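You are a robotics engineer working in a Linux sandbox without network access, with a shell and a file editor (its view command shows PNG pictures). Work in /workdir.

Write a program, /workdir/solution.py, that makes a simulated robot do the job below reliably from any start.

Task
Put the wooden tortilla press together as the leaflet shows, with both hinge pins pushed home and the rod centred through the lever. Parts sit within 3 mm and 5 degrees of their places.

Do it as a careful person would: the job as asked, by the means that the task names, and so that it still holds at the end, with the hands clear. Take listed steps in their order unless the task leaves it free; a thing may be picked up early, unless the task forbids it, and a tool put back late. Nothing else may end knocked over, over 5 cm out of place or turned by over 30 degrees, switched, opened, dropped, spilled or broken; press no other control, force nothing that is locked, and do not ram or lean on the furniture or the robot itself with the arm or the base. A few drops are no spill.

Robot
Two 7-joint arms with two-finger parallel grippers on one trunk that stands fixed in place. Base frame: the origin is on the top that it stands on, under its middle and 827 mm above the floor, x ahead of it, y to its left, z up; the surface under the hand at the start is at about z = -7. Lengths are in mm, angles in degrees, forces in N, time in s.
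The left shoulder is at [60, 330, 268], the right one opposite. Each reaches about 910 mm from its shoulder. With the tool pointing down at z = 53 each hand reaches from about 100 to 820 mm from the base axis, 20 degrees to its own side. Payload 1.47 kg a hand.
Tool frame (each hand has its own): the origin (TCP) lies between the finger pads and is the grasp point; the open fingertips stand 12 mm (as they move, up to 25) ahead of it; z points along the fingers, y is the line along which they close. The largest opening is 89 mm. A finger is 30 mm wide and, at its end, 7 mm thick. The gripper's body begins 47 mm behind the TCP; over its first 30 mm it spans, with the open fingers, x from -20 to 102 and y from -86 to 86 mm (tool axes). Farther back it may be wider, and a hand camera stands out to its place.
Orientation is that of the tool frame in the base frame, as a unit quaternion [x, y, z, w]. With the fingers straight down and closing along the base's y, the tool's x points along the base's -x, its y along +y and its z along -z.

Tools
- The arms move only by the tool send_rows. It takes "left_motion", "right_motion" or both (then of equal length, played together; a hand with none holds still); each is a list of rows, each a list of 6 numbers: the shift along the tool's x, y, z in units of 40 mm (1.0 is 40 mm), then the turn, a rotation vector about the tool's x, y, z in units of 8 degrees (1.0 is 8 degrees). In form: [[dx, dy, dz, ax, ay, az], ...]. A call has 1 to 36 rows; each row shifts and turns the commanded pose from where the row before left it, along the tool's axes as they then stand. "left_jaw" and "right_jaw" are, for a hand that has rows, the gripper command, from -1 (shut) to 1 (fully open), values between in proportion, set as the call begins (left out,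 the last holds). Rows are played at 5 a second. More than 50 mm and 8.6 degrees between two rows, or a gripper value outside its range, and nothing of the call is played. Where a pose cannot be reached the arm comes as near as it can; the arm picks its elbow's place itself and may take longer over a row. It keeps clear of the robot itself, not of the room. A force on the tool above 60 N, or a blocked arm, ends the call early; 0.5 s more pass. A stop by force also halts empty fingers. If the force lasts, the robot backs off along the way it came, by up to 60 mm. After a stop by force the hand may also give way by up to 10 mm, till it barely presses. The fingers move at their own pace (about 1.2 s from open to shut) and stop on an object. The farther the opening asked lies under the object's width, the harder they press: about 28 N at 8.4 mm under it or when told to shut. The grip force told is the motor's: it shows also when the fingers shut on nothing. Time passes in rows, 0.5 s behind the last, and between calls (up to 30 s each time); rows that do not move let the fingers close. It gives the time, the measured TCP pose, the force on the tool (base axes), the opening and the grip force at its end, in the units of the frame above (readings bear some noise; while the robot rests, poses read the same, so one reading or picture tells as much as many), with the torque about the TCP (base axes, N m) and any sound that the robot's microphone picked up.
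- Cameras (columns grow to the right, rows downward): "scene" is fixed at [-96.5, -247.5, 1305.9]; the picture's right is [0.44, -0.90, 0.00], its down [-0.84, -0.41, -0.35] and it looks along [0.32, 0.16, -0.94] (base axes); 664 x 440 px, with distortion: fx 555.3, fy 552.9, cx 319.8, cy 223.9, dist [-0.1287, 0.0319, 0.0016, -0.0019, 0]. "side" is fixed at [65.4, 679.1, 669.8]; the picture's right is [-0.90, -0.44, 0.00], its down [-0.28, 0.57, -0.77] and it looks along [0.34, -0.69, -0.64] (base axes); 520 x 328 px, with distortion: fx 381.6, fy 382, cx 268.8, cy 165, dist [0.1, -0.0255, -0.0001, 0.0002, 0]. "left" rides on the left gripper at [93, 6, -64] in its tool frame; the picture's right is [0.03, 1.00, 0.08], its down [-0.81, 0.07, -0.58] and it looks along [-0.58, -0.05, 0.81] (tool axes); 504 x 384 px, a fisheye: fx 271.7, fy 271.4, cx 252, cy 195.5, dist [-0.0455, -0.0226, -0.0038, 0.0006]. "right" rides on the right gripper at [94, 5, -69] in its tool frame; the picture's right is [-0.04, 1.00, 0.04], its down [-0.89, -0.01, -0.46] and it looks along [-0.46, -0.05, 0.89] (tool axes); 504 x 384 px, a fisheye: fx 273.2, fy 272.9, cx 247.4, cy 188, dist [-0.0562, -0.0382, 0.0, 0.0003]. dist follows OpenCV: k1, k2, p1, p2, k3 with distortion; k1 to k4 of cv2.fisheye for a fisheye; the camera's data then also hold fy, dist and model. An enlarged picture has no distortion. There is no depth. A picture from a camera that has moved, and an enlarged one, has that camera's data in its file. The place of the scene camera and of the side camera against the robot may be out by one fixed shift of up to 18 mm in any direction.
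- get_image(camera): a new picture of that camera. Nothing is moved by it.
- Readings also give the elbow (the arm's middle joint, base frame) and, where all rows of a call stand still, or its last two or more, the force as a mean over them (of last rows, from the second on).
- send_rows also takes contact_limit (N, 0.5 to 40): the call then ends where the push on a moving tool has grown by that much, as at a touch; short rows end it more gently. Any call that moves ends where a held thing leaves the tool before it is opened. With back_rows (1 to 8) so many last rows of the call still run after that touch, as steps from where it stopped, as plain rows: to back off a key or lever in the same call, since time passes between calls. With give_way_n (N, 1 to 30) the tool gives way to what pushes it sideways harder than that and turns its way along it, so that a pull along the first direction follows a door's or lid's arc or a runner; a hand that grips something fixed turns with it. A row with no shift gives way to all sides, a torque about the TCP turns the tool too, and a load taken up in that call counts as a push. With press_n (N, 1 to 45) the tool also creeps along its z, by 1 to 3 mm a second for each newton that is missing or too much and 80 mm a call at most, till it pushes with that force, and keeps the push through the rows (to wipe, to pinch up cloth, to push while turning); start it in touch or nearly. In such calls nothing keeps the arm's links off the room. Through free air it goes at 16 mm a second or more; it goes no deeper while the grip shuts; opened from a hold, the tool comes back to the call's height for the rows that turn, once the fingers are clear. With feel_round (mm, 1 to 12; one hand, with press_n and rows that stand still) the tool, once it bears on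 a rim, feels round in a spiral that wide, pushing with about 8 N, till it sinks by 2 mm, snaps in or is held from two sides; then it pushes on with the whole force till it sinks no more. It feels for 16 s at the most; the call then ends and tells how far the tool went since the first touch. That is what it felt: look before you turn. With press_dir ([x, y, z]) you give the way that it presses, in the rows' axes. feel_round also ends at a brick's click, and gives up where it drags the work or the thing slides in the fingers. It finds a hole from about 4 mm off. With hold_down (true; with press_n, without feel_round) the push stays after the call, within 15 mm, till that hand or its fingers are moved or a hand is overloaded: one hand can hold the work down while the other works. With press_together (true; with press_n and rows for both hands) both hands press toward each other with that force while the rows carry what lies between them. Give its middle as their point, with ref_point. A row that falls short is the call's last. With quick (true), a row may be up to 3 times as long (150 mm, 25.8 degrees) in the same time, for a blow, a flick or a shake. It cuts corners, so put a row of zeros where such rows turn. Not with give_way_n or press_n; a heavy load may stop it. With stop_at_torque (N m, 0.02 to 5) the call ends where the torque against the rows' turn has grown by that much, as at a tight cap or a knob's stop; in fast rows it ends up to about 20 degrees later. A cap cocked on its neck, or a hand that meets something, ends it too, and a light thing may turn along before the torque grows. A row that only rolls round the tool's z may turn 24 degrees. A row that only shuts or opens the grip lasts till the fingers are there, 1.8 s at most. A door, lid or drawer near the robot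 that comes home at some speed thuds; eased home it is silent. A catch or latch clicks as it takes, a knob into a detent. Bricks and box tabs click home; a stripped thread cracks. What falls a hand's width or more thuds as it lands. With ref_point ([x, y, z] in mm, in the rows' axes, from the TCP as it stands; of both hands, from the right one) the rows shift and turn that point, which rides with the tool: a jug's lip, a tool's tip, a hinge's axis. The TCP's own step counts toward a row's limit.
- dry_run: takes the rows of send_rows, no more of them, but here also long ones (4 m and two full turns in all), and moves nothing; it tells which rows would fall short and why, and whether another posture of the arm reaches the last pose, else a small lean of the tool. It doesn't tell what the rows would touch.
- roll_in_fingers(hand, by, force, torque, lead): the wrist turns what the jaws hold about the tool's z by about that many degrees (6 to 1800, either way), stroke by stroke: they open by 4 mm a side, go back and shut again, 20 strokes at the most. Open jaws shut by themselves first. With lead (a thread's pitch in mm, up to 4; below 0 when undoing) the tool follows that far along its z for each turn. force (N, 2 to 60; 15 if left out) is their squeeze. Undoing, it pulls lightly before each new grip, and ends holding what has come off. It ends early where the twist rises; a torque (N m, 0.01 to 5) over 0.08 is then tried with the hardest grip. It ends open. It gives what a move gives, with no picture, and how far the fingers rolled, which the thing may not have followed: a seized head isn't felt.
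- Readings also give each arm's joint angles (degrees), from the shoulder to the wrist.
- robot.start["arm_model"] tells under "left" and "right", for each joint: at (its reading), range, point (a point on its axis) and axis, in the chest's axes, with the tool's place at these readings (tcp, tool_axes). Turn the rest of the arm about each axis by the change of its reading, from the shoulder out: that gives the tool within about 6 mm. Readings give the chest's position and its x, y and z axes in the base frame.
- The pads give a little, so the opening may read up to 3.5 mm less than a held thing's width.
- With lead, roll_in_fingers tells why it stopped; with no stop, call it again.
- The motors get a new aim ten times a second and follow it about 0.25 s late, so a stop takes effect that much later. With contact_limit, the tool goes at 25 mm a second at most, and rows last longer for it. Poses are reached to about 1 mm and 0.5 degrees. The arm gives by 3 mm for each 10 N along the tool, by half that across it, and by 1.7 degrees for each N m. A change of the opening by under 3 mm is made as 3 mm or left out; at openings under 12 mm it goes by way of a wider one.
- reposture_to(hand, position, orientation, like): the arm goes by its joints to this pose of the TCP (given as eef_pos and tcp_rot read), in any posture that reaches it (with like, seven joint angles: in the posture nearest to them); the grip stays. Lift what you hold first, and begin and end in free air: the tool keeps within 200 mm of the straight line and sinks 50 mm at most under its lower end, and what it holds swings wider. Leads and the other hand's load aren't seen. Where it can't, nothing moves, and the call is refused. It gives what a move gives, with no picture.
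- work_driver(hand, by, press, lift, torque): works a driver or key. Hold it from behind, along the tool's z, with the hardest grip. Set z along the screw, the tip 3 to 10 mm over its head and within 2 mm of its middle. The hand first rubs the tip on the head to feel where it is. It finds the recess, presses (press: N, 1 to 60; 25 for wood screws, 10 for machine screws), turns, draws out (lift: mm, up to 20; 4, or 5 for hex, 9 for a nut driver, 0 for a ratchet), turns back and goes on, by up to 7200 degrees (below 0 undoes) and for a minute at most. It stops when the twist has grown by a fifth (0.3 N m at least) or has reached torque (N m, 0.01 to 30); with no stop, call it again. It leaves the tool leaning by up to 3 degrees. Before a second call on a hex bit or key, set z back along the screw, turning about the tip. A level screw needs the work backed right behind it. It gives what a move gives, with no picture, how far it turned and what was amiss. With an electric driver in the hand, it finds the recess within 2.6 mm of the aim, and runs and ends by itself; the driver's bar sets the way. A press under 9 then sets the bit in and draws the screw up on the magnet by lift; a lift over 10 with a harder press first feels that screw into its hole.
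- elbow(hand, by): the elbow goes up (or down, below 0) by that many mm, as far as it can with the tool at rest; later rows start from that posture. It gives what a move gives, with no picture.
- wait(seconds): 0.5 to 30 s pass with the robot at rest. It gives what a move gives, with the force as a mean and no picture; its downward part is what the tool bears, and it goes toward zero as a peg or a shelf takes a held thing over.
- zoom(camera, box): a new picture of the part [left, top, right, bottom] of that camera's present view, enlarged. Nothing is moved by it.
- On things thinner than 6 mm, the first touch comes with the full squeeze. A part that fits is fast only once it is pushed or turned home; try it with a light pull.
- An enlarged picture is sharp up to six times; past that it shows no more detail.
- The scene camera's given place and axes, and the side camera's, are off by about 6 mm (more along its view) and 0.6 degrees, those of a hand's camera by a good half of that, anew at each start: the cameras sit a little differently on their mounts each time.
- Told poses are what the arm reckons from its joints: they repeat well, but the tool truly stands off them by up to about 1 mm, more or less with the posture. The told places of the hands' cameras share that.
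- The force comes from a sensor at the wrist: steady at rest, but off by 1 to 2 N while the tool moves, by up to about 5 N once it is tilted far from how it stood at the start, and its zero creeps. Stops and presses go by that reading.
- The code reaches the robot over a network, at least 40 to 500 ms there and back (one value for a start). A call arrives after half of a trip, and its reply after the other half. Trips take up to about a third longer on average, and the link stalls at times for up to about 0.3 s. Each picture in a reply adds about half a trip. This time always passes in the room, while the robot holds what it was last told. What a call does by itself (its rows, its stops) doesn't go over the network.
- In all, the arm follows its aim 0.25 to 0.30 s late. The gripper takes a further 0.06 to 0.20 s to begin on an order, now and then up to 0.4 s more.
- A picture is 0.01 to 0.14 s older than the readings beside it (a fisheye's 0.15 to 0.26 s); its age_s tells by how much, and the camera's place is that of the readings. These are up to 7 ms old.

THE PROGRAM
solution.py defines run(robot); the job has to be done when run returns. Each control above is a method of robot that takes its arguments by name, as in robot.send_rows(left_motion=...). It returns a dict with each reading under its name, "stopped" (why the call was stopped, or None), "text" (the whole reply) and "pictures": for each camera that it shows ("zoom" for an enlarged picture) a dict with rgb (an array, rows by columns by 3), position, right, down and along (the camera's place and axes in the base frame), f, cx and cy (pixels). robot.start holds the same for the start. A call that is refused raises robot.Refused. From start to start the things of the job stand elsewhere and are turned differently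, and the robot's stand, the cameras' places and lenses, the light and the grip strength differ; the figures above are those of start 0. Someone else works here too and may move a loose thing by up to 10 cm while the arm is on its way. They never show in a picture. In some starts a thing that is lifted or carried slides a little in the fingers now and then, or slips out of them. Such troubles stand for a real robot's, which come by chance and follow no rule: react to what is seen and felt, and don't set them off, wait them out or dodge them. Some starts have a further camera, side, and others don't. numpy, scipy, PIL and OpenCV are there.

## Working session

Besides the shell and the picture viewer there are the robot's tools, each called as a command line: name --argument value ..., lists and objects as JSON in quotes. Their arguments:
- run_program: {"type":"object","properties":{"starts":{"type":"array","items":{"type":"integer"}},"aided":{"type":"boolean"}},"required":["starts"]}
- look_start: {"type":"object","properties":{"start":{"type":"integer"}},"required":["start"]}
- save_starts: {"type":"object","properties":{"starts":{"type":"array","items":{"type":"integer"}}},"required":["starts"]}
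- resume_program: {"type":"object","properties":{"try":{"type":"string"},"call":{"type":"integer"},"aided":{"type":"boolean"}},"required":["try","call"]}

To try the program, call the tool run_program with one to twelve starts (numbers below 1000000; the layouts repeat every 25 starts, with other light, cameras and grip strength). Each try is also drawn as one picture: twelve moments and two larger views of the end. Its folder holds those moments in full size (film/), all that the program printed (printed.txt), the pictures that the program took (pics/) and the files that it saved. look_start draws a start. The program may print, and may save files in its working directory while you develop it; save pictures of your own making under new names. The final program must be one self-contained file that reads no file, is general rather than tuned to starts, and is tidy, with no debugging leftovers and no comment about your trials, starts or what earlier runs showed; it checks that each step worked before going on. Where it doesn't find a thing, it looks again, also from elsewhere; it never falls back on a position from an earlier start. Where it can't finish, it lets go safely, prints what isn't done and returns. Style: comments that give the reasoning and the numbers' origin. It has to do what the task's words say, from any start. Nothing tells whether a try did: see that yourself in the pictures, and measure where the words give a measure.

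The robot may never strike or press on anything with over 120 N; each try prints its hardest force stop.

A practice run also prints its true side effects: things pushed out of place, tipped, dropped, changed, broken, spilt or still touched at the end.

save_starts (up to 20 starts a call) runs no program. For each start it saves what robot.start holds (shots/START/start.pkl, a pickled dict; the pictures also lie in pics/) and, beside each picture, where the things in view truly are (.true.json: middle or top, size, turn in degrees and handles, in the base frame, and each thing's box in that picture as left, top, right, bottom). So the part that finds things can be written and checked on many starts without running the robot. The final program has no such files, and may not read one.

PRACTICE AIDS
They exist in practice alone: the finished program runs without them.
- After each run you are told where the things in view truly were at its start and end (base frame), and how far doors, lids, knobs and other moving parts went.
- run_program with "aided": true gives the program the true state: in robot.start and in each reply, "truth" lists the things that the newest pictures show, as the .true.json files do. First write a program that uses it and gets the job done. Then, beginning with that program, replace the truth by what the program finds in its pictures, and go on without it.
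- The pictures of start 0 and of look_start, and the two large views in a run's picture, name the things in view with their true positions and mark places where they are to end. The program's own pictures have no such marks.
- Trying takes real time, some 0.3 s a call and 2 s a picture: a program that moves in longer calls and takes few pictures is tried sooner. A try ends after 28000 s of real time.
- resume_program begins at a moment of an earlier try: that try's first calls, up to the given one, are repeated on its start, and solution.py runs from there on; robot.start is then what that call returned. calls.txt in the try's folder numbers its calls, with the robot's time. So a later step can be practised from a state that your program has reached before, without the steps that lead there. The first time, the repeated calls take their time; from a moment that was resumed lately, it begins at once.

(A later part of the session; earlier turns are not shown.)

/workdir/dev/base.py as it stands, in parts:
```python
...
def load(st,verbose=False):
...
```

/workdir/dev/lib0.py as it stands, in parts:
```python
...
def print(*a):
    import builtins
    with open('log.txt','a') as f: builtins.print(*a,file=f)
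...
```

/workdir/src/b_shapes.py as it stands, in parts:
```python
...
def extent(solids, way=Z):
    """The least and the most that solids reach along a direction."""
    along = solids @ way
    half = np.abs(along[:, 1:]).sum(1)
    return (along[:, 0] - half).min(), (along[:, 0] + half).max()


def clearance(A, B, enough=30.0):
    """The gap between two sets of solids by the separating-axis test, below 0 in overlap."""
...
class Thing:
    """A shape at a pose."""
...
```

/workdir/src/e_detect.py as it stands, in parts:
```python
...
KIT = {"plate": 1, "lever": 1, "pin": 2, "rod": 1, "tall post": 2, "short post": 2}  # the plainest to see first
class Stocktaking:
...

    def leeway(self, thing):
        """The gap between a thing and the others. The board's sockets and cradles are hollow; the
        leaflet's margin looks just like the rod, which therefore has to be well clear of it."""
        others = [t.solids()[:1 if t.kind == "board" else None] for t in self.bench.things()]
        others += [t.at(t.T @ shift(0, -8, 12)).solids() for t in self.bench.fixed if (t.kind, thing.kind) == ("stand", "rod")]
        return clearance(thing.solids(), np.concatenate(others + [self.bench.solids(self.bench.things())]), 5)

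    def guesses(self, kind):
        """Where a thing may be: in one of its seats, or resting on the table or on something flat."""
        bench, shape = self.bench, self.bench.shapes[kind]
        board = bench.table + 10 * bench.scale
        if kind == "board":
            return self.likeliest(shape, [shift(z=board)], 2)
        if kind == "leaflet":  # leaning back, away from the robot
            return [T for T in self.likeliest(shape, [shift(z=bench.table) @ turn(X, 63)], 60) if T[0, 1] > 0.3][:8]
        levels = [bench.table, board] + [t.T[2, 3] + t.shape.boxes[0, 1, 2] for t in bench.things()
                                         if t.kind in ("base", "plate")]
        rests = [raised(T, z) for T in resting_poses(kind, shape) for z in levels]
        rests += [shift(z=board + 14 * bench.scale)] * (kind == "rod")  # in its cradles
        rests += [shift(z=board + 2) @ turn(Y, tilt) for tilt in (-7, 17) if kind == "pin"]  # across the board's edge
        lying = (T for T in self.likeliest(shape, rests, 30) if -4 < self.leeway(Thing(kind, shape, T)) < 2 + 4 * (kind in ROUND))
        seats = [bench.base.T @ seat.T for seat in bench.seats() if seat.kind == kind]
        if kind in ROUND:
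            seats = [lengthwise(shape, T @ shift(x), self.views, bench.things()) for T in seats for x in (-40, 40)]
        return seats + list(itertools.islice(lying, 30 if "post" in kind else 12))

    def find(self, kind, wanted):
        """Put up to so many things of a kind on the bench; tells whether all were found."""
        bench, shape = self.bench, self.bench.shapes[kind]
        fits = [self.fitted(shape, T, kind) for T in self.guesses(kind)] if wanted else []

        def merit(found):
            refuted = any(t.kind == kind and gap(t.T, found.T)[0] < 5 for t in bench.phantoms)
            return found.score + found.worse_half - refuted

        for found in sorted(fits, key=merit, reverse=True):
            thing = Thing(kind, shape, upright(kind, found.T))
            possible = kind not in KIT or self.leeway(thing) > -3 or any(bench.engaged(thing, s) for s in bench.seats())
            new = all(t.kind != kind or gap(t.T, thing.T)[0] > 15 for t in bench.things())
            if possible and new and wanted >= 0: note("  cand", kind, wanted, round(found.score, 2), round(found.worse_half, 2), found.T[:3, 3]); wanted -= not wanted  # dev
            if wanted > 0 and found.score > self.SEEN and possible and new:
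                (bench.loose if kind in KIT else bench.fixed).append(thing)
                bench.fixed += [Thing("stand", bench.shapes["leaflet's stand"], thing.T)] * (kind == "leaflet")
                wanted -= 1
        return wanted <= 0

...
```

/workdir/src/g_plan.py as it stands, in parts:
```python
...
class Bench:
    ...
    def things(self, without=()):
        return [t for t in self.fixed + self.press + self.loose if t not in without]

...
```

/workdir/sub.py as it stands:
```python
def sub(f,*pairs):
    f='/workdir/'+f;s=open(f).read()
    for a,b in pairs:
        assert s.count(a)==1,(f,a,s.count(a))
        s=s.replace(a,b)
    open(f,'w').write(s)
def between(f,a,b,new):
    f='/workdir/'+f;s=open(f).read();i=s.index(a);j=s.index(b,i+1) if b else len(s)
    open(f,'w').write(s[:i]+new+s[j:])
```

```bash
cd /workdir && cat src/h_job.py
```

```text
# ---------------------------------------------------------------------------
# The job
# ---------------------------------------------------------------------------

SEATED = 1.5, 1.8, 3  # mm along, mm across, degrees: inside the task's 3 mm and 5 degrees


def landmarks(things, near=None, within=np.inf):
    """Some points on things' edges as seen from above, and the radius of a ball round them."""
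    T = things[0].T
    points = carry(T, Group(things).outline(carry(inv(T), T[:3, 3] + 500 * Z))[:, :3])
    if near is not None:
        points = points[np.linalg.norm(points - near, axis=1) < within]
    points = points[::max(1, len(points) // 60)]
    return points, np.linalg.norm(points - (points.min(0) + points.max(0)) / 2, axis=1).max() + 25


def seat_mouth(goal, part):
    """The point of a part at its goal, in its own frame, where it has to fit closely."""
    boxes = part.shape.boxes
    if part.kind == "plate":
        return boxes[1].mean(0)
    if part.kind == "lever":
        return np.array([0, boxes[0, 0, 1] + 13, 0])
    way = unit(goal.run)
    return way * (reach(part.shape, way) + 8) - goal.run


class Job:
    def __init__(self, robot):
        self.robot = robot
        self.hands = [Hand(robot, name) for name in HANDS]
        self.bench = Bench(self.hands)
        self.hand = self.hands[0]  # the one at work
        self.held = None  # the part in its fingers, with the pose at which it lay
        self.asides = itertools.cycle((0, 35, -30))  # no survey repeats the places of the one before

    # -- getting about ------------------------------------------------------

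    def swing(self, hand, q, T):
        if gap(hand.T, T)[0] < 3 and gap(hand.T, T)[1] < 1 and np.abs(q - hand.q).max() < 10:
            return
        for posture in self.bench.route(hand, hand.q, q)[:-1]:
            hand.swing(posture, hand.arm.forward(posture)[0][0])
        hand.swing(q, T)

    def go_above(self, path, load):
        """Swing to above the first pose of a path, in a posture that suits all of it."""
        above = self.bench.aloft(self.hand, path[0], load)
        postures, _ = self.bench.posture(self.hand, [above] + path, self.bench.solids())
        if postures is None:
            raise Trouble("out of reach")
        self.swing(self.hand, postures[0], above)
        return postures

    def rise(self, hand):
        above = self.bench.aloft(hand, hand.aim, hand.load)
        if above[2, 3] > hand.aim[2, 3] + 3:
            hand.glide(above)

    def park(self, hand):
        self.rise(hand)
        if gap(hand.T, hand.siding)[0] > 10:
            self.swing(hand, hand.parked, hand.siding)

    def use(self, hand):
        """Let one hand have the table to itself: the other waits out to its side."""
        self.park(self.bench.other(hand))
        self.hand = hand

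    # -- looking ------------------------------------------------------------

    def overview(self, hand, aside):
        """Views of a hand's half of the table from 400 mm, overlapping by two thirds. The far
        row is seen leaning outward and the near row inward, which keeps the arm within its reach."""
        self.use(hand)
        hand.jaws(Hand.OPEN)
        views = []
        for row, (x, tilt) in enumerate(((210, 8), (375, 0), (540, -12))):
            for y in (360, 220, 75)[::(-1) ** row]:
                target = np.array([x + aside, hand.side * (y - aside), 0])
                T = turn(Y, tilt) @ turn(X, -8 * hand.side) @ turn(Z, 90 * hand.side) @ DOWN
                T[:3, 3] = target - T[:3, :3] @ (400 * turn(Y, -18)[:3, 2] + hand.mount[:3, 3])
                postures, _ = self.bench.posture(hand, [T], self.bench.solids())
                if postures is None:
                    continue
                with contextlib.suppress(Trouble):
                    self.swing(hand, postures[0], T)
                    hand.rest()
                    if not hand.calibrated:
                        hand.calibrate()
                    views += hand.views(target, 225)
        return views

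    def survey(self):
        """Find everything on the table anew; what is missing is looked for from other places too."""
        views = []
        for _ in range(2):
            aside = next(self.asides)
            for hand in (self.hand, self.bench.other(self.hand)):
                views += self.overview(hand, aside)
            missing = Stocktaking(self.bench, views).run()
            note("SURVEY", len(views), "missing", missing)  # dev
            keep_survey(self, views)  # dev
            if not missing:
                return
        if set(missing) - set(KIT):
            raise Lost(f"the {missing[0]} is nowhere to be seen")

    def look(self, points, radius, liked, without):
        """Views of some points from two well-spaced places."""
        hand, views = self.hand, []
        for _ in range(2):
            self.swing(hand, *self.bench.viewpoint(hand, points, radius, liked, [v.T[:3, 3] for v in views],
                                                   self.bench.things(without)))
            hand.rest()
            views += hand.views((points.min(0) + points.max(0)) / 2, radius)
        return views

    def refit(self, part, views, doubt=3.0, guesses=()):
        """Correct a part's pose from views, trying other `guesses` of it too."""
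        others, length = self.bench.things([part]), np.ptp(part.shape.boxes, axis=(0, 1)).max()

        def attempt(T, doubt):
            return fit_firmly(part.shape, T, views,
                              freedom(T, pose(), (doubt, doubt, 0.7), np.array([20, 20, 60 * doubt]) / length),
                              freedom(T, pose(), doubt, 70 * doubt / length), others)

        found = max((attempt(T, doubt) for T in [part.T, *guesses]), key=lambda f: f.score)
        if part.kind in ROUND:
            slid = lengthwise(part.shape, found.T, views, others)
            if gap(slid, found.T)[0] > 2 or part.kind == "rod":
                found = attempt(slid, 1.0)
        note("refit", part.kind, len(views), round(found.score, 2), offset(part.T, found.T))  # dev
        show("refit", views, [part.at(found.T)], others)  # dev
        if found.score < FOUND:
            self.bench.phantoms.append(part.at(part.T))
            raise Lost(f"the {part.kind} is not where it was")
        part.T = upright(part.kind, found.T)

    def refit_press(self, views, about, doubt=3.0):
        """Correct the pose of the base, and all that is mounted on it, from views."""
        bench = self.bench
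        T = bench.base.T
        found = fit(Group(bench.press), T, views, freedom(T, pose(), (doubt, doubt, 0.8), (0, 0, doubt / 3)),
                    bench.things(bench.press), carry(inv(T), about), most=450)
        note("refit press", len(views), round(found.score, 2), offset(T, found.T))  # dev
        show("press", views, [Thing("g", Group(bench.press), found.T)], bench.things(bench.press))  # dev
        if found.score < FOUND - 0.1:  # its parts shift a little in their play
            raise Lost("the base is not where it was")
        bench.put_press(found.T)

    def refit_load(self):
        """See how the part sits in the fingers; the pads leave it three ways to slide."""
        hand, load = self.hand, self.hand.load
        lines = load.shape.outline(carry(inv(load.T), hand.mount[:3, 3]))
        points = carry(hand.T @ load.T, lines[:, :3])
        middle = carry(hand.T, (45, 0, 25)) if load.kind in ("plate", "lever") else (points.min(0) + points.max(0)) / 2
        views = hand.views(middle, np.linalg.norm(points - middle, axis=1).max() + 12)
        if load.kind == "lever":
            views += hand.views(carry(hand.T, (-50, 0, 10)), 50)
        for view in views:
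            view.T, view.near = hand.mount, [gripper_in_sight(pose(), hand.width + 1)]
        T = load.T
        for wide in (1, 3, 1):
            # One view tells distance poorly, so the pose from the grasp stands unless the part has slid.
            found = fit_firmly(load.shape, T, views, freedom(T, pose(), (0.3, 0.2, 0.3), 0.2, 0.7),
                               freedom(T, pose(), (2 * wide, 0.4, 2 * wide), (0.5, 3 * wide, 0.7), 0.5),
                               about=carry(inv(T), (0, 0, 15)), tolerance=0.4, most=400)
            note("in hand", load.kind, wide, round(found.score, 2), round(found.size, 3), offset(pose(at=(0, 0, 15)), found.T @ inv(load.T) @ pose(at=(0, 0, 15))))  # dev
            T = found.T
            if found.score > FOUND + 0.1 and wide == 1:
                break
        show("hand", views, [load.at(T)], [])  # dev
        if found.score > FOUND:
            load.T = T

    def check(self, part, seat):
        """See where a part has come to lie, and against the base if it was put into a seat."""
        bench = self.bench
        points, radius = landmarks([part])
        self.hand.jaws(Hand.OPEN)
        views = self.look(points, max(radius, 80), self.hand.aim, [part])
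        guesses = []
        if seat:
            self.refit_press(views, part.T[:3, 3])
            guesses = [lengthwise(part.shape, part.T, views, bench.things([part])) if part.kind in ROUND
                       else nearest_form(part.kind, bench.base.T @ seat.T, part.T)]
        self.refit(part, views, guesses=guesses)
        note("SEEN", part.kind, seat and bench.misfit(part, seat))  # dev

    # -- handling -----------------------------------------------------------

    def take(self, move):
        bench, hand, part, grasp = self.bench, move.hand, move.part, move.grasp
        planned = part.T
        hand.jaws(Hand.OPEN)
        views = self.look(*landmarks([part]), bench.aloft(hand, part.T @ grasp.T), [part])
        self.refit(part, views, guesses=[part.T @ turn(X, 180)] * ("post" in part.kind))
        if max(gap(nearest_form(part.kind, planned, part.T), part.T)) > 4:
            raise Trouble(f"the {part.kind} lies otherwise than thought")
        pick = part.T @ grasp.T
        self.go_above([pick], part.at(inv(grasp.T)))
        over = extent(part.solids())[1] + 12 - extent(placed(pick, finger_boxes(move.opening)))[0]
        hand.glide(raised(pick, over), width=move.opening)
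        hand.rest()
        last = hand.views(carry(pick, (0, 0, 15)), 55)
        self.refit(part, views + last, 1.0)
        if Evidence(part.shape, part.T, last, 5, bench.things([part])).score(0.9)[0] < FOUND / 2:
            raise Lost(f"the {part.kind} has been moved")
        pick = part.T @ grasp.T
        hand.glide(raised(pick, over - 7))
        hand.glide(pick, 25, contact_limit=8)
        if gap(hand.T, pick)[0] > 3:
            raise Lost("the fingers met something")
        hand.jaws(0)
        if not -4 < hand.width - grasp.width < 2:
            hand.jaws(move.opening)
            raise Lost(f"the fingers missed the {part.kind}")
        # The pads centre the part between them; in their plane it stays where it was.
        hand.load = part.at(nudge(offset(hand.T, pick) * [1, 0, 1, 0, 1, 0]) @ inv(grasp.T))
        hand.load_width, self.held = hand.width, part
        bench.loose.remove(part)
        self.rise(hand)

    def let_go(self):
        hand, part = self.hand, self.held
        part.T = upright(part.kind, hand.T @ hand.load.T)
        hand.load = None
        self.bench.loose.append(part)
        hand.jaws(hand.width + 10)
        self.rise(hand)

    @contextlib.contextmanager
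    def held_down(self, goal, postures):
        """A pin takes 6 to 14 N and the press slides at about 6, so meanwhile the other
        hand presses it down, giving way sideways so as not to drag it."""
        if goal.seat.kind != "pin":
            yield
            return
        helper = self.bench.other(self.hand)
        helper.jaws(0)
        for _, q, T in itertools.islice(Planner(self.bench, []).brace(self.hand, goal, postures), 12):
            with contextlib.suppress(Trouble):
                self.swing(helper, q, self.bench.aloft(helper, T))
                break
        else:
            raise Trouble("the other hand cannot hold the press")
        note("BRACE", helper.name, T[:3, 3], round(lean(T)))  # dev
        helper.glide(raised(T, 8))
        helper.press(-Z, 30, 15, give_way_n=2, hold_down=True)
        try:
            if abs(helper.T[2, 3] - T[2, 3]) > 5:
                raise Lost("the other hand missed the press")
            yield
        finally:
            helper.press(-Z, 1, 10, give_way_n=2)
            self.park(helper)

    def insert(self, goal, feeling):
        """Move the load along the last stretch to its goal; tells whether it went in."""
        hand, kind = self.hand, self.held.kind
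        way, length = unit(goal.run), np.linalg.norm(goal.run)
        start, mouth, end = (goal.T @ pose(at=by * way) @ inv(hand.load.T)
                             for by in (-length, 4 - length, 0 if kind == "rod" else 2))
        forward = goal.T[:3, :3] @ way

        def advance():
            if kind == "pin":  # from 9 mm in it is fast, and can be pushed on from behind
                return hand.drive(end, 17) < length - 15
            for limit in (3, 5) if kind == "rod" else (4, 8, 12):  # passing a chamfer may take more than the first
                hand.glide(end, 8, contact_limit=limit)
                if (end - hand.T)[:3, 3] @ forward < 5.5:
                    return True
            return False

        hand.glide(mouth)
        if advance():
            return True
        if feeling and kind not in ROUND:  # those would be levered out of the fingers
            hand.press(forward, 8, 2, feel_round=5)
            aside = carry(hand.T @ inv(mouth), mouth[:3, 3]) - mouth[:3, 3]
            end = pose(at=aside - (aside @ forward) * forward) @ end
            if advance():
                return True
        hand.glide(start, 15)
        return False

    def deliver(self, goal):
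        bench, hand, part = self.bench, self.hand, self.held
        on_base = inv(bench.base.T) @ goal.T
        mouth = carry(goal.T, seat_mouth(goal, part))
        liked = bench.aloft(hand, way_in(goal)[0] @ inv(hand.load.T), hand.load)
        views = self.look(*landmarks(bench.press, mouth, 110 if part.kind == "plate" else 60), liked, bench.press)
        self.refit_press(views, mouth)
        self.refit_load()
        path = [T @ inv(hand.load.T) for T in way_in(goal._replace(T=bench.base.T @ on_base))]
        with self.held_down(goal, self.go_above(path, hand.load)):
            hand.glide(raised(path[0], 15))
            hand.glide(path[0], 25, contact_limit=8)
            for feeling in (False, True):
                hand.rest()
                self.refit_load()
                if part.kind != "plate":  # which hides its seat
                    self.refit_press(views + hand.views(mouth, 60), mouth, 1.0)
                if self.insert(goal._replace(T=bench.base.T @ on_base), feeling):
                    return self.let_go()
            self.rise(hand)
            raise Trouble(f"the {part.kind} does not go in")

    def set_down(self, goal):
        hand = self.hand
        self.go_above([T @ inv(hand.load.T) for T in way_in(goal)], hand.load)
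        hand.rest()
        self.refit_load()
        T = goal.T @ inv(hand.load.T)
        hand.glide(raised(T, 15))
        hand.glide(raised(T, -3), 8, contact_limit=4)
        self.let_go()

    def push(self, move):
        """Push a part that is stuck in its bore on with the shut fingers; a pin, till its head bears."""
        hand, part, goal = self.hand, move.part, move.goal
        start, _, end = path = [T @ move.grasp.T for T in way_in(goal)]
        forward = goal.T[:3, :3] @ unit(goal.run)
        hand.jaws(0)
        with self.held_down(goal, self.go_above(path, part.at(inv(move.grasp.T)))):
            hand.glide(raised(start, 22))
            hand.glide(start, 20, contact_limit=4)
            if not hand.stopped:
                if part.kind == "pin":
                    hand.drive(pose(at=3 * forward) @ end, 26)
                else:
                    hand.glide(end, 12, contact_limit=5)
                part.T = pose(at=-max(0, (end - hand.T)[:3, 3] @ forward) * forward) @ goal.T
                hand.glide(pose(at=-6 * forward) @ hand.aim)
            self.rise(hand)

    # -- the leaflet's steps ------------------------------------------------

    def empty(self, seats):
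        """The seats that are not filled yet. Loose parts found seated join the press."""
        bench = self.bench
        for part, seat in itertools.product(list(bench.loose), seats):
            if part.kind == seat.kind and (bench.misfit(part, seat) < SEATED).all():
                bench.loose.remove(part)
                bench.press.append(part)
        return [seat for seat in seats if not any(bench.engaged(part, seat) for part in bench.press)]

    def make(self, move):
        note("MOVE", move.part.kind, move.hand.name, round(move.cost, 2), (move.part.T @ move.grasp.T)[:3, 3], "->", move.goal.T[:3, 3], bool(move.goal.seat), "lean", round(lean(move.part.T @ move.grasp.T)), round(lean(move.goal.T @ move.grasp.T)), move.grasp.T[:3, 3], move.grasp.T[:3, 0], move.opening)  # dev
        self.use(move.hand)
        if not move.grasp.width:
            self.push(move)
        else:
            if not move.hand.load:
                self.take(move)
            (self.deliver if move.goal.seat else self.set_down)(move.goal)
        self.check(move.part, move.goal.seat)

    def mount(self, seats):
        """Fill some seats, starting afresh from what the cameras show after each setback."""
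        setbacks, with_load, lost = 0, 0, not self.bench.press
        for _ in range(MOST_MOVES):
            try:
                for hand in self.hands:
                    hand.rest()
                    self.rise(hand)
                if lost and not self.hand.load:  # a load would be in the camera's way, and is put back first
                    self.survey()
                    lost = False
                if not self.empty(seats):
                    return
                planner = Planner(self.bench, self.empty(seats), 0.5 * max(0, setbacks - 1))
                with_load = with_load + 1 if self.hand.load else 0
                once_more = with_load == 1 and not lost and self.held.kind == seats[0].kind
                self.make(planner.held_move(self.hand, self.held, once_more) if with_load else planner.next_move())
            except Trouble as trouble:
                note("TROUBLE", repr(trouble))  # dev
                setbacks, lost = setbacks + 1, lost or isinstance(trouble, Lost)
                if setbacks > MOST_SETBACKS:
                    raise
        raise Trouble(f"the {seats[0].kind} does not get to its place")

    def inspect(self):
        """Measure every part of the finished press; what has left its place counts as loose again."""
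        bench, views = self.bench, []
        for y in (110, -110):
            points, radius = landmarks(bench.press, carry(bench.base.T, (0, y, 40)), 115)
            views += self.look(points, radius, self.hand.aim, bench.press)
        self.refit_press(views, bench.base.T[:3, 3])
        for part in bench.press[1:]:
            self.refit(part, views, 1.5)
            note("SEEN finally", part.kind, min((bench.misfit(part, s) for s in bench.seats() if s.kind == part.kind), key=sum))  # dev
            if not any(part.kind == seat.kind and (bench.misfit(part, seat) < IN_PLACE).all() for seat in bench.seats()):
                bench.press.remove(part)
                bench.loose.append(part)

    def work(self):
        for _ in range(2):
            for step in leaflet_steps(1):
                if not self.bench.press:
                    self.mount([])
                self.mount(leaflet_steps(self.bench.scale)[step])
            self.inspect()
            # Pins and rod can be pushed once more; the other parts are locked in by them.
            if not self.bench.loose or any(part.kind not in ROUND for part in self.bench.loose):
                return

    def withdraw(self):
        """Leave with empty hands, clear of the work."""
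        for hand in self.hands:
            with contextlib.suppress(Trouble):
                self.rise(hand)


MOST_MOVES, MOST_SETBACKS = 14, 3


def run(robot):
    job = Job(robot)
    job.work()
    job.withdraw()
    note("DONE", [part.kind for part in job.bench.loose])  # dev
```

```bash
cd /workdir && cat build.py dev/hooks.py det.sh plan.sh dev/t_det.py dev/t_plan.py ev.sh seg.sh; ls dev runs
```

```text
import sys,glob,re
src=''.join(open(f).read() for f in sorted(glob.glob('/workdir/src/[a-y]_*.py')))
if 'final' in sys.argv:
    src=''.join(l for l in src.splitlines(True) if not l.rstrip().endswith('# dev'))
else:
    src="import os\nos.environ['OMP_NUM_THREADS']='1';os.environ['OPENBLAS_NUM_THREADS']='1'\n"+src+open('/workdir/dev/hooks.py').read()
    for a in sys.argv[1:]: src+=open(f'/workdir/dev/{a}.py').read()
open('/workdir/solution.py','w').write(src);compile(src,'solution.py','exec');print(len(src.splitlines()),'lines')


# ---- dev hooks ----
import os, pickle, time, traceback
np.set_printoptions(suppress=True, linewidth=200, precision=2)
_t0 = time.time(); _n = [0]
def note(*a):
    with open('log.txt', 'a') as f: print(f'{time.time()-_t0:4.0f}', *a, file=f)
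def show(tag, views, things, others):
    ims = []
    for v in views:
        im = (255*(v.rgb/255.)**0.7).astype('u1')
        for t in things:
            L = carry(t.T, t.shape.outline(carry(inv(t.T), v.T[:3, 3]))[:, :3]); L = L[v.shows(L, others)]
            u = np.round(v.pixels(L)).astype(int); im[u[:, 1], u[:, 0]] = (0, 255, 0)
        ims.append(cv2.resize(im, (504, 504)))
    _n[0] += 1
    pickle.dump(dict(tag=tag,views=[dict(rgb=cv2.imencode('.png',v.rgb)[1],T=v.T,f=v.f,cast=v.cast,c=v.centre,near=[(t.kind,t.shape.boxes,t.T) for t in v.near]) for v in views[-4:]],things=[(t.kind,t.T) for t in things],others=[(t.kind,t.T) for t in others],scale=_job[0].bench.scale),open(f'f{_n[0]:03d}.pkl','wb'))
    if ims: cv2.imwrite(f'f{_n[0]:03d}_{tag}.jpg', np.hstack(ims[-4:])[..., ::-1], [cv2.IMWRITE_JPEG_QUALITY, 90]); note('   pic', _n[0])
_run = run; _job = []; _init = Job.__init__
def _init2(self, robot): _job.append(self); _init(self, robot)
Job.__init__ = _init2
def run(robot):
    try: _run(robot)
    except BaseException:
        note(traceback.format_exc()); raise SystemExit('crash, see log')
def keep_survey(job, views):
    _n[0] += 1; b = job.bench
    pickle.dump(dict(tag='survey',views=[dict(rgb=cv2.imencode('.png',v.rgb)[1],T=v.T,f=v.f,cast=v.cast,c=v.centre,near=[(t.kind,t.shape.boxes,t.T) for t in v.near]) for v in views],things=[(t.kind,t.T) for t in b.press],others=[(t.kind,t.T) for t in b.fixed+b.loose],scale=b.scale),open(f'f{_n[0]:03d}.pkl','wb')); note('   survey pic', _n[0])
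    if _n[0] == 1:
        pickle.dump({k: v for k, v in job.robot.start.items()}, open('start.pkl', 'wb'))
(python dev/t_det.py 0 1 2 3 4 5 > /tmp/a.txt 2>&1 & python dev/t_det.py 6 7 8 9 10 11 > /tmp/b.txt 2>&1; wait); cat /tmp/a.txt /tmp/b.txt | sed 's/\b0\././g'
(python dev/t_plan.py 0 1 2 3 4 5 > /tmp/a.txt 2>&1 & python dev/t_plan.py 6 7 8 9 10 11 > /tmp/b.txt 2>&1; wait); cat /tmp/a.txt /tmp/b.txt
exec(open('/workdir/dev/base.py').read())
L=[];note=lambda *a:L.append(a)
class R: pass
def stock(st,V=None):
    V0,tr=load(st);V=V or [v for v in V0 if v.tag=='survey']
    r=R();r.start=pickle.load(open(f'/workdir/shots/{st}/start.pkl','rb'));j=Job(r)
    return j,Stocktaking(j.bench,V).run(),tr
if __name__=='__main__':
  for st in map(int,sys.argv[1:]):
    L.clear();t=time.time();j,miss,tr=stock(st);b=j.bench
    s=[t for t in tr if 'board' in t['name']][0]['size'][0]/780
    print('start',st,'missing',miss,'ds%',round(100*(b.scale/s-1),2),'table',round(b.table,1),[(a[2],float(round(a[3]/s,4))) for a in L[:4]],round(time.time()-t),'s')
    o=[]
    for th in [t for t in b.things() if t.kind!='stand']:
        c=(th.T@shift(y=148.5*(th.kind=='leaflet'),z=2.5*(th.kind=='board')))[:3,3]
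        o.append(f"{th.kind[:5]} {min(np.linalg.norm(c-x['centre']) for x in tr if KIND.get(x['name'])==th.kind):.1f}")
    print('   ',' '.join(o));print('   ',' '.join(f'{a[1][:5]}{a[2]}:{a[3]}/{a[4]}' for a in L[6:]))
    pickle.dump((b.scale,b.table,[(t.kind,t.T) for t in b.things() if t.kind!='stand']),open(f'/workdir/v/stock{st}.pkl','wb'))
exec(open('/workdir/dev/base.py').read())
note=lambda *a:0
class R: pass
def play(j,out=print):
    b=j.bench;ok=True
    for name,seats in leaflet_steps(b.scale).items():
        for k in range(8):
            if not j.empty(seats): break
            t=time.time();pl=Planner(b,j.empty(seats))
            try: m=pl.next_move()
            except Trouble as e:
                ok=False;p=[p for p in b.loose if p.kind==seats[0].kind][0];out('  NONE',e,p.T[:3,3],round(time.time()-t,1));p.T=b.base.T@j.empty(seats)[0].T;continue
            out(f" {m.part.kind[:5]} {m.hand.name[0]} {m.cost:.1f} {lean(m.part.T@m.grasp.T):.0f}/{lean(m.goal.T@m.grasp.T):.0f}",'PUSH' if not m.grasp.width else '' if m.goal.seat else f'STAGE{m.goal.T[:3,3].round()}',f'{time.time()-t:.0f}s',end=';')
            m.part.T=upright(m.part.kind,m.goal.T)
    out();return ok
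def setup(st):
    r=R();r.start=pickle.load(open(f'/workdir/shots/{st}/start.pkl','rb'));j=Job(r);b=j.bench
    s,tb,Th=pickle.load(open(f'/workdir/v/stock{st}.pkl','rb'));SH=make_shapes(s);b.scale,b.shapes,b.table=s,SH,tb
    for k,T in Th:
        (b.press if k=='base' else b.loose if k in KIT else b.fixed).append(Thing(k,SH[k],T))
        if k=='leaflet': b.fixed.append(Thing('stand',SH["leaflet's stand"],T))
    return j
if __name__=='__main__':
  for st in map(int,sys.argv[1:]):
    print('start',st,end=':');play(setup(st))
#!/bin/bash
# events only
for r in "$@"; do echo "== $r"; grep -E "MOVE|TROUBLE|SEEN|Error|DONE|SURVEY" $r/log.txt | sed 's/  */ /g; s/\[ /[/g; s/-0\. /0 /g; s/0\. /0 /g; s/\.[0-9]* *\([] ]\)/&/g' | cut -c1-${W:-120}; done
#!/bin/bash
awk -v a=$2 -v b=$3 '$1+0>=a && $1+0<=b' $1/log.txt | grep -v ${S:-swing} | sed 's/  */ /g; s/\[ /[/g; s/-0\. /0 /g; s/0\. /0 /g' | cut -c1-170
dev:
aided.py
ba.pkl
ba0.py
base.py
cal.py
cal1.pkl
cal1.py
cal2.py
cal3.py
collect.py
dims.py
fixt.py
hooks.py
lib0.py
mvs0.py
pindim.py
px.py
t_box.py
t_cast.py
t_det.py
t_det0.py
t_det2.py
t_ik.py
t_plan.py
t_rod.py
t_round.py
t_rows.py
t_why.py
t_why2.py
t_why3.py
v_at.py
v_scene.py
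v_stock.py
v_survey.py
x_pin.py
x_probe.py

runs:
002_start4
003_start4
004_start4
005_start3
005_start4
005_start9
006_start0
006_start3
006_start4
006_start9
007_start0
007_start3
007_start4
009_start9
010_start0
010_start1
010_start10
010_start11
010_start2
010_start3
010_start4
010_start5
010_start6
010_start7
010_start8
010_start9
011_start0
011_start10
012_start10
013_start0
013_start10
014_start0
014_start10
015_start0
015_start10
015_start7
016_start7
017_start7
018_start0
019_start7
020_start10
021_start10
022_start0
022_start10
022_start5
022_start7
023_start0
023_start10
023_start5
023_start7
024_start0
```

```bash
cd /workdir && cat dev/base.py dev/v_stock.py sub.py; python - <<'E'
import json,glob
for st in range(12):
    f=glob.glob(f'/workdir/shots/{st}/pics/*scene*.true.json')[0]
    d=json.load(open(f))
    d=d if isinstance(d,list) else d.get('things',d)
    for t in d:
        if 'rod' in t['name'] or 'board' in t['name']: print(st,t['name'],t.get('centre') or t.get('middle'),t.get('size'),t.get('turn_deg',t.get('turn')),end=' | ')
    print()
E
```

```text
import pickle,sys,json,glob,time,os
os.environ['OMP_NUM_THREADS']='1';os.environ['OPENBLAS_NUM_THREADS']='1'
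sys.path.insert(0,'/workdir');from mont import mont
for f in sorted(glob.glob('/workdir/src/[a-y]_*.py')): exec(compile(open(f).read(),f,'exec'))
np.set_printoptions(suppress=True,linewidth=170,precision=2)
I4=np.eye(4)
def readT(r,h): return pose(Rotation.from_quat(r[h+'_tcp_rot']).as_matrix(),r[h+'_eef_pos'])
KIND={'press base':'base','short hinge post':'short post','tall lever post':'tall post','hinge pin':'pin','pressing plate':'plate','press lever':'lever','lever rod':'rod','tortilla press board':'board','tortilla press leaflet':'leaflet'}
def load(st,verbose=False):
    D=pickle.load(open(f'/workdir/runs/010_start{st}/data.pkl','rb'));d=D['data'];out=[]
    for h in HANDS:
        E=[e for e in d if e['h']==h]
        Ms=[inv(readT(e['read'],h))@camera_pose(e['pic']) for e in E]
        M0=Ms[0]@nudge(np.mean([offset(Ms[0],M) for M in Ms],0))
        F=[View(e['pic'],M0) for e in E if e['tag']=='finger']
        T,sc,*_=fit(open_finger_outline(88.7),I4,F,freedom(I4,M0,[2.5,2.5,5],[.3,.3,.3]),tolerance=.25)
        T,sc,*_=fit(open_finger_outline(88.7),T,F,freedom(I4,M0,[.5,.5,1],[1,1,1]),tolerance=.2,search=False)
        M=inv(T)@M0
        if verbose: print(st,h,offset(M0,M),round(sc,2))
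        P=carry(T,list(itertools.product((-8,0,8),(-44.3,44.3),(-15,-5,5))));cast=np.median(np.vstack([v.sample(v.pixels(P))[v.shows(P)] for v in F]),0)*(0,1,1)
        for e in E:
            tool=camera_pose(e['pic'])@inv(M0);v=View(e['pic'],tool@M,[gripper_in_sight(tool,88.7)],cast);v.tag=e['tag'];v.h=h;out.append(v)
    truth=json.load(open(f'/workdir/shots/{st}/pics/000_scene.true.json'))['things']
    return out,truth
def overlay(v,things,others=(),k=1):
    im=cv2.resize((255*(v.rgb/255.)**0.75).astype('u1'),None,fx=k,fy=k,interpolation=cv2.INTER_CUBIC)
    for t in things:
        L=carry(t.T,t.shape.outline(carry(inv(t.T),v.T[:3,3]))[:,:3]);L=L[v.shows(L,[o for o in others if o is not t])]
        for u in np.round((v.pixels(L)+.5)*k-.5).astype(int): im[u[1],u[0]]=(0,255,0)
    return im
def loadf(run,n):
    D=pickle.load(open(f'/workdir/runs/{run}/f{n:03d}.pkl','rb'));SH=make_shapes(D['scale']);V=[]
    for v in D['views']:
        V.append(View(dict(rgb=cv2.imdecode(v['rgb'],1),f=v['f'],cx=v['c'][0]+.5,cy=v['c'][1]+.5),v['T'],[Thing(k,Blocks(b),T) for k,b,T in v['near']],v.get('cast',0.)))
    mk=lambda L:[Thing(k,SH.get(k,SH["leaflet's stand" if k=='stand' else 'base']),T) for k,T in L]
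    return V,mk(D['things']),mk(D['others']),D['scale']
exec(open('/workdir/dev/base.py').read())
ims=[]
for st in map(int,sys.argv[1:]):
    V,tr=load(st);V=[v for v in V if v.tag=='survey'];s,tb,Th=pickle.load(open(f'v/stock{st}.pkl','rb'));SH=make_shapes(s);Th=[Thing(k,SH[k],T) for k,T in Th]
    for th in Th:
        c=(th.T@shift(y=148.5*(th.kind=='leaflet')))[:3,3]
        if min(np.linalg.norm(c-x['centre']) for x in tr if KIND.get(x['name'])==th.kind)>6+30*(th.kind=='leaflet'):
            v=min(V,key=lambda v:np.linalg.norm(v.pixels(th.T[:3,3])-250));u=v.pixels(th.T[:3,3])
            im=overlay(v,[th],Th,2);im=cv2.getRectSubPix(im,(240,240),tuple(map(float,u*2)));cv2.putText(im,f'{st} {th.kind} {th.T[:3,3].round()}',(2,12),0,.38,(255,0,255));ims.append(im)
ims+=[ims[0]*0]*(-len(ims)%6)
cv2.imwrite('v/a.jpg',np.vstack([np.hstack(ims[i:i+6]) for i in range(0,len(ims),6)])[...,::-1])
def sub(f,*pairs):
    f='/workdir/'+f;s=open(f).read()
    for a,b in pairs:
        assert s.count(a)==1,(f,a,s.count(a))
        s=s.replace(a,b)
    open(f,'w').write(s)
def between(f,a,b,new):
    f='/workdir/'+f;s=open(f).read();i=s.index(a);j=s.index(b,i+1) if b else len(s)
    open(f,'w').write(s[:i]+new+s[j:])
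0 lever rod [211.0, -267.0, 17.0] [93.0, 8.0, 8.0] None | 0 tortilla press board [352.0, 3.0, 6.0] [772.0, 327.0, 25.0] None | 
1 lever rod [232.0, -250.0, 18.0] [92.0, 8.0, 8.0] None | 1 tortilla press board [347.0, 29.0, 6.0] [764.0, 323.0, 24.0] None | 
2 lever rod [236.0, -250.0, 18.0] [89.0, 8.0, 8.0] None | 2 tortilla press board [332.0, 26.0, 7.0] [739.0, 313.0, 24.0] None | 
3 lever rod [244.0, -250.0, 18.0] [92.0, 8.0, 8.0] None | 3 tortilla press board [341.0, 35.0, 7.0] [762.0, 322.0, 24.0] None | 
4 lever rod [230.0, -247.0, 21.0] [88.0, 7.0, 7.0] None | 4 tortilla press board [374.0, 4.0, 10.0] [731.0, 309.0, 23.0] None | 
5 lever rod [257.0, -267.0, 19.0] [92.0, 8.0, 8.0] None | 5 tortilla press board [375.0, 12.0, 8.0] [765.0, 324.0, 25.0] None | 
6 lever rod [241.0, -299.0, 12.0] [87.0, 7.0, 7.0] None | 6 tortilla press board [386.0, -52.0, 2.0] [724.0, 306.0, 23.0] None | 
7 lever rod [194.0, -298.0, 18.0] [93.0, 8.0, 8.0] None | 7 tortilla press board [345.0, -32.0, 6.0] [774.0, 328.0, 25.0] None | 
8 lever rod [254.0, -260.0, 22.0] [88.0, 8.0, 8.0] None | 8 tortilla press board [357.0, 11.0, 11.0] [734.0, 310.0, 24.0] None | 
9 lever rod [270.0, -245.0, 13.0] [89.0, 8.0, 8.0] None | 9 tortilla press board [373.0, 29.0, 2.0] [742.0, 314.0, 24.0] None | 
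10 lever rod [233.0, -299.0, 22.0] [93.0, 8.0, 8.0] None | 10 tortilla press board [349.0, -16.0, 11.0] [774.0, 327.0, 25.0] None | 
11 lever rod [230.0, -245.0, 12.0] [87.0, 7.0, 7.0] None | 11 tortilla press board [329.0, 23.0, 2.0] [723.0, 306.0, 23.0] None | 
```

```bash
cd /workdir && python - <<'E'
from sub import *
between('src/e_detect.py','    def leeway(self, thing):','    def guesses(self, kind):','''    def can_lie(self, thing):
        """Whether a thing is borne by something and not inside anything; the board's sockets and cradles
        are hollow. The leaflet's margin looks just like the rod, which therefore has to be clear of it."""
        def gap_to(kinds, boxes=None):
            solids = [t.solids()[:boxes] for t in self.bench.things() if t.kind in kinds]
            return clearance(thing.solids(), np.concatenate(solids)) if solids else np.inf

        above_table = extent(thing.solids())[0] - self.bench.table
        return min(above_table, gap_to(("board", "base", "plate"))) < 2 + 3 * (thing.kind in ROUND) \\
            and min(above_table, gap_to(("board",), 1), gap_to(("base", "stand", *KIT))) > -4 \\
            and (thing.kind != "rod" or gap_to(("stand",)) > 12)

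''')
sub('src/e_detect.py',
("if -4 < self.leeway(Thing(kind, shape, T)) < 2 + 4 * (kind in ROUND))","if self.can_lie(Thing(kind, shape, T)))"),
("self.leeway(thing) > -3 or","self.can_lie(thing) or"))
sub('src/h_job.py',("SEATED = 1.5, 1.8, 3  # mm along, mm across, degrees: inside the task's 3 mm and 5 degrees\n",
"""# Limits in mm along a part's way in, mm across it, and degrees; the task's are 3 mm and 5 degrees.
SEATED = 1.5, 1.8, 3  # for a part that has just been put in
IN_PLACE = 2.3, 2.5, 4  # later on, when the others have shifted it in its play
"""))
E
timeout 560 bash det.sh
```

```text
start 0 missing [] ds% -.07 table -6.5 [(np.float64(.89), .9987), (np.float64(.9), .9983), (np.float64(.77), .9993), (np.float64(.9), .9993)] 42 s
    board .7 leafl 23.8 base 1.2 plate 1.5 lever 1.9 pin 1.1 pin .7 rod 1.1 tall  1.1 tall  1.1 short 1.2 short .8
    leafl1:1.05/.87 leafl0:.61/.35 plate1:.75/.68 plate0:.1/.0 lever1:.99/.76 lever0:.16/-.02 pin2:.87/.6 pin1:.85/.48 pin0:.13/.01 rod1:.53/.12 rod0:.27/.07 tall 2:.88/.83 tall 1:.83/.73 tall 0:.39/.27 short2:.84/.77 short1:.81/.71 short0:.46/.32
start 1 missing [] ds% -.13 table -5.7 [(np.float64(.24), .9995), (np.float64(.89), .9989), (np.float64(.78), .9986), (np.float64(.9), .9987)] 44 s
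    board 1.0 leafl 23.8 base .8 plate 1.2 lever 1.1 pin .7 pin .9 rod 1.6 tall  .6 tall  1.1 short 1.3 short 1.1
    leafl1:1.12/.97 leafl0:.63/.36 plate1:.67/.56 plate0:.27/.16 lever1:.91/.59 lever0:.18/.12 pin2:1.0/.77 pin1:.96/.68 pin0:.37/.1 rod1:.86/.65 rod0:.58/.41 tall 2:.88/.81 tall 1:.88/.8 tall 0:.69/.44 short2:.81/.73 short1:.8/.73 short0:.62/.41
start 2 missing [] ds% -.12 table -6.6 [(np.float64(.13), .9989), (np.float64(.77), .9987), (np.float64(.67), .9988), (np.float64(.77), .9988)] 43 s
    board 1.1 leafl 24.9 base 1.9 plate 1.6 lever 2.1 pin .4 pin 3.0 rod 564.6 tall  1.5 tall  1.2 short 1.6 short .9
    leafl1:1.09/.91 leafl0:.6/.25 plate1:.77/.69 plate0:.1/.06 lever1:.78/.68 lever0:.24/.06 pin2:.71/.49 pin1:.7/.42 pin0:.31/.07 rod1:.69/.51 rod0:.69/.2 tall 2:.77/.7 tall 1:.75/.7 tall 0:.41/.24 short2:.79/.71 short1:.72/.63 short0:.6/.33
start 3 missing [] ds% -.21 table -5.3 [(np.float64(.24), .9983), (np.float64(.79), .996), (np.float64(.52), .9979), (np.float64(.75), .9979)] 47 s
    board 1.1 leafl 25.3 base 1.0 plate 1.1 lever 1.4 pin .2 pin 1.4 rod 2.0 tall  1.4 tall  3.2 short 2.1 short 2.5
    leafl1:.99/.81 leafl0:.5/.22 plate1:.82/.77 plate0:.13/.04 lever1:.53/.39 lever0:.16/.03 pin2:1.01/.81 pin1:.75/.51 pin0:.24/.09 rod1:.6/.42 rod0:.54/.37 tall 2:.59/.43 tall 1:.44/.38 tall 0:.4/.22 short2:.64/.58 short1:.67/.54 short0:.68/.45
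start 4 missing [] ds% -.09 table -1.0 [(np.float64(.79), .9968), (np.float64(.87), .9969), (np.float64(.63), .9991), (np.float64(.86), .9991)] 46 s
    board 1.0 leafl 24.7 base .5 plate 1.5 lever .2 pin 1.1 pin 2.1 rod 1.0 tall  1.1 tall  .9 short 1.0 short 1.0
    leafl1:1.04/.81 leafl0:.65/.29 plate1:.6/.52 plate0:.09/-.01 lever1:.65/.53 lever0:-.1/-.07 pin2:.7/.35 pin1:.56/.26 pin0:.21/.03 rod1:.61/.2 rod0:.37/.36 tall 2:.79/.74 tall 1:.6/.53 tall 0:.48/.22 short2:.81/.77 short1:.8/.75 short0:.51/.39
start 5 missing [] ds% .05 table -3.9 [(np.float64(.54), 1.0013), (np.float64(.74), 1.0), (np.float64(.75), 1.0005), (np.float64(.76), 1.0005)] 45 s
    board 1.4 leafl 26.3 base 1.6 plate 1.6 lever .4 pin .9 pin 1.8 rod 2.0 tall  .6 tall  .8 short .5 short .4
    leafl1:1.09/.9 leafl0:.55/.42 plate1:.69/.58 plate0:.11/-.01 lever1:.86/.61 lever0:.13/.07 pin2:.82/.47 pin1:.83/.4 pin0:.26/.04 rod1:.72/.4 rod0:.29/.04 tall 2:.84/.76 tall 1:.79/.7 tall 0:.34/.13 short2:.87/.83 short1:.79/.71 short0:.47/.15
start 6 missing [] ds% -.19 table -9.9 [(np.float64(.7), .9982), (np.float64(.78), .998), (np.float64(.72), .9981), (np.float64(.78), .9981)] 44 s
    board 1.0 leafl 22.8 base 1.1 plate 1.3 lever .8 pin 1.3 pin .6 rod 2.4 tall  .7 tall  .4 short .9 short .6
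    leafl1:1.08/.88 leafl0:.53/.09 plate1:.69/.62 plate0:.15/.04 lever1:.68/.53 lever0:.21/.03 pin2:.69/.45 pin1:.67/.36 pin0:.09/.1 rod1:.71/.41 rod0:.55/-.09 tall 2:.85/.76 tall 1:.82/.72 tall 0:.29/.18 short2:.83/.78 short1:.74/.63 short0:.49/.23
start 7 missing [] ds% .21 table -7.2 [(np.float64(.83), 1.0009), (np.float64(.84), 1.0013), (np.float64(.73), 1.0021), (np.float64(.84), 1.0021)] 43 s
    board 1.0 leafl 26.9 base 1.5 plate 1.7 lever 1.0 pin 1.1 pin 1.2 rod 1.3 tall  .5 tall  .9 short 1.2 short 1.0
    leafl1:.98/.75 leafl0:.6/.36 plate1:.66/.6 plate0:.11/-.0 lever1:.94/.74 lever0:.09/.01 pin2:.71/.35 pin1:.59/.26 pin0:.33/.05 rod1:.78/.48 rod0:.44/.47 tall 2:.83/.74 tall 1:.77/.68 tall 0:.33/.18 short2:.8/.72 short1:.72/.58 short0:.33/.11
start 8 missing [] ds% -.05 table .5 [(np.float64(.28), 1.0), (np.float64(.68), 1.0006), (np.float64(.63), .9996), (np.float64(.68), .9995)] 44 s
    board .8 leafl 22.7 base 1.1 plate .5 lever 2.4 pin 1.6 pin 3.4 rod 638.4 tall  2.1 tall  4.2 short 2.0 short 1.9
    leafl1:.96/.64 leafl0:.38/.27 plate1:.69/.63 plate0:.2/.07 lever1:.81/.51 lever0:.22/.05 pin2:.8/.47 pin1:.79/.41 pin0:.25/.02 rod1:.4/.33 rod0:.52/.08 tall 2:.74/.67 tall 1:.72/.6 tall 0:.32/.12 short2:.86/.81 short1:.81/.77 short0:.45/.27
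start 9 missing [] ds% .04 table -10.2 [(np.float64(.56), 1.0005), (np.float64(.87), 1.0008), (np.float64(.79), 1.0005), (np.float64(.87), 1.0004)] 47 s
    board .5 leafl 25.3 base 1.0 plate 1.3 lever .4 pin 2.3 pin 1.2 rod 583.8 tall  1.1 tall  1.0 short 1.3 short 1.0
    leafl1:1.0/.79 leafl0:.49/.32 plate1:.72/.66 plate0:.12/.04 lever1:.97/.77 lever0:.19/.04 pin2:.81/.48 pin1:.72/.35 pin0:.24/.0 rod1:.56/.57 rod0:.65/.23 tall 2:.91/.86 tall 1:.75/.59 tall 0:.58/.25 short2:.61/.45 short1:.6/.38 short0:.52/.22
start 10 missing [] ds% .18 table -2.9 [(np.float64(.49), 1.0051), (np.float64(.52), 1.0052), (np.float64(.42), 1.0018), (np.float64(.54), 1.0018)] 46 s
    board 1.5 leafl 25.4 base 1.1 plate 1.2 lever 1.9 pin 1.5 pin 1.9 rod 447.6 tall  1.9 tall  2.4 short 2.3 short 3.0
    leafl1:.85/.58 leafl0:.35/.27 plate1:.8/.76 plate0:.04/-.01 lever1:.87/.68 lever0:.31/.15 pin2:.85/.5 pin1:.75/.44 pin0:.32/.15 rod1:.64/.56 rod0:.59/.37 tall 2:.84/.77 tall 1:.81/.73 tall 0:.25/.09 short2:.77/.72 short1:.69/.54 short0:.27/.23
start 11 missing [] ds% -.01 table -10.0 [(np.float64(.62), .9967), (np.float64(.78), .9954), (np.float64(.71), .9999), (np.float64(.74), .9999)] 43 s
    board 1.1 leafl 29.4 base .9 plate 1.7 lever 1.2 pin 2.1 pin 2.3 rod 2.2 tall  1.0 tall  1.6 short 1.2 short .6
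    leafl1:.83/.57 leafl0:.72/.37 plate1:.65/.58 plate0:.13/.03 lever1:.48/.29 lever0:.05/.07 pin2:1.05/.89 pin1:.79/.45 pin0:.32/.2 rod1:.69/.29 rod0:.29/.22 tall 2:.84/.8 tall 1:.79/.7 tall 0:.63/.33 short2:.78/.71 short1:.57/.4 short0:.54/.26
```

```bash
cd /workdir && python dev/v_stock.py 2 8 9 10
```

```text
(no output)
```

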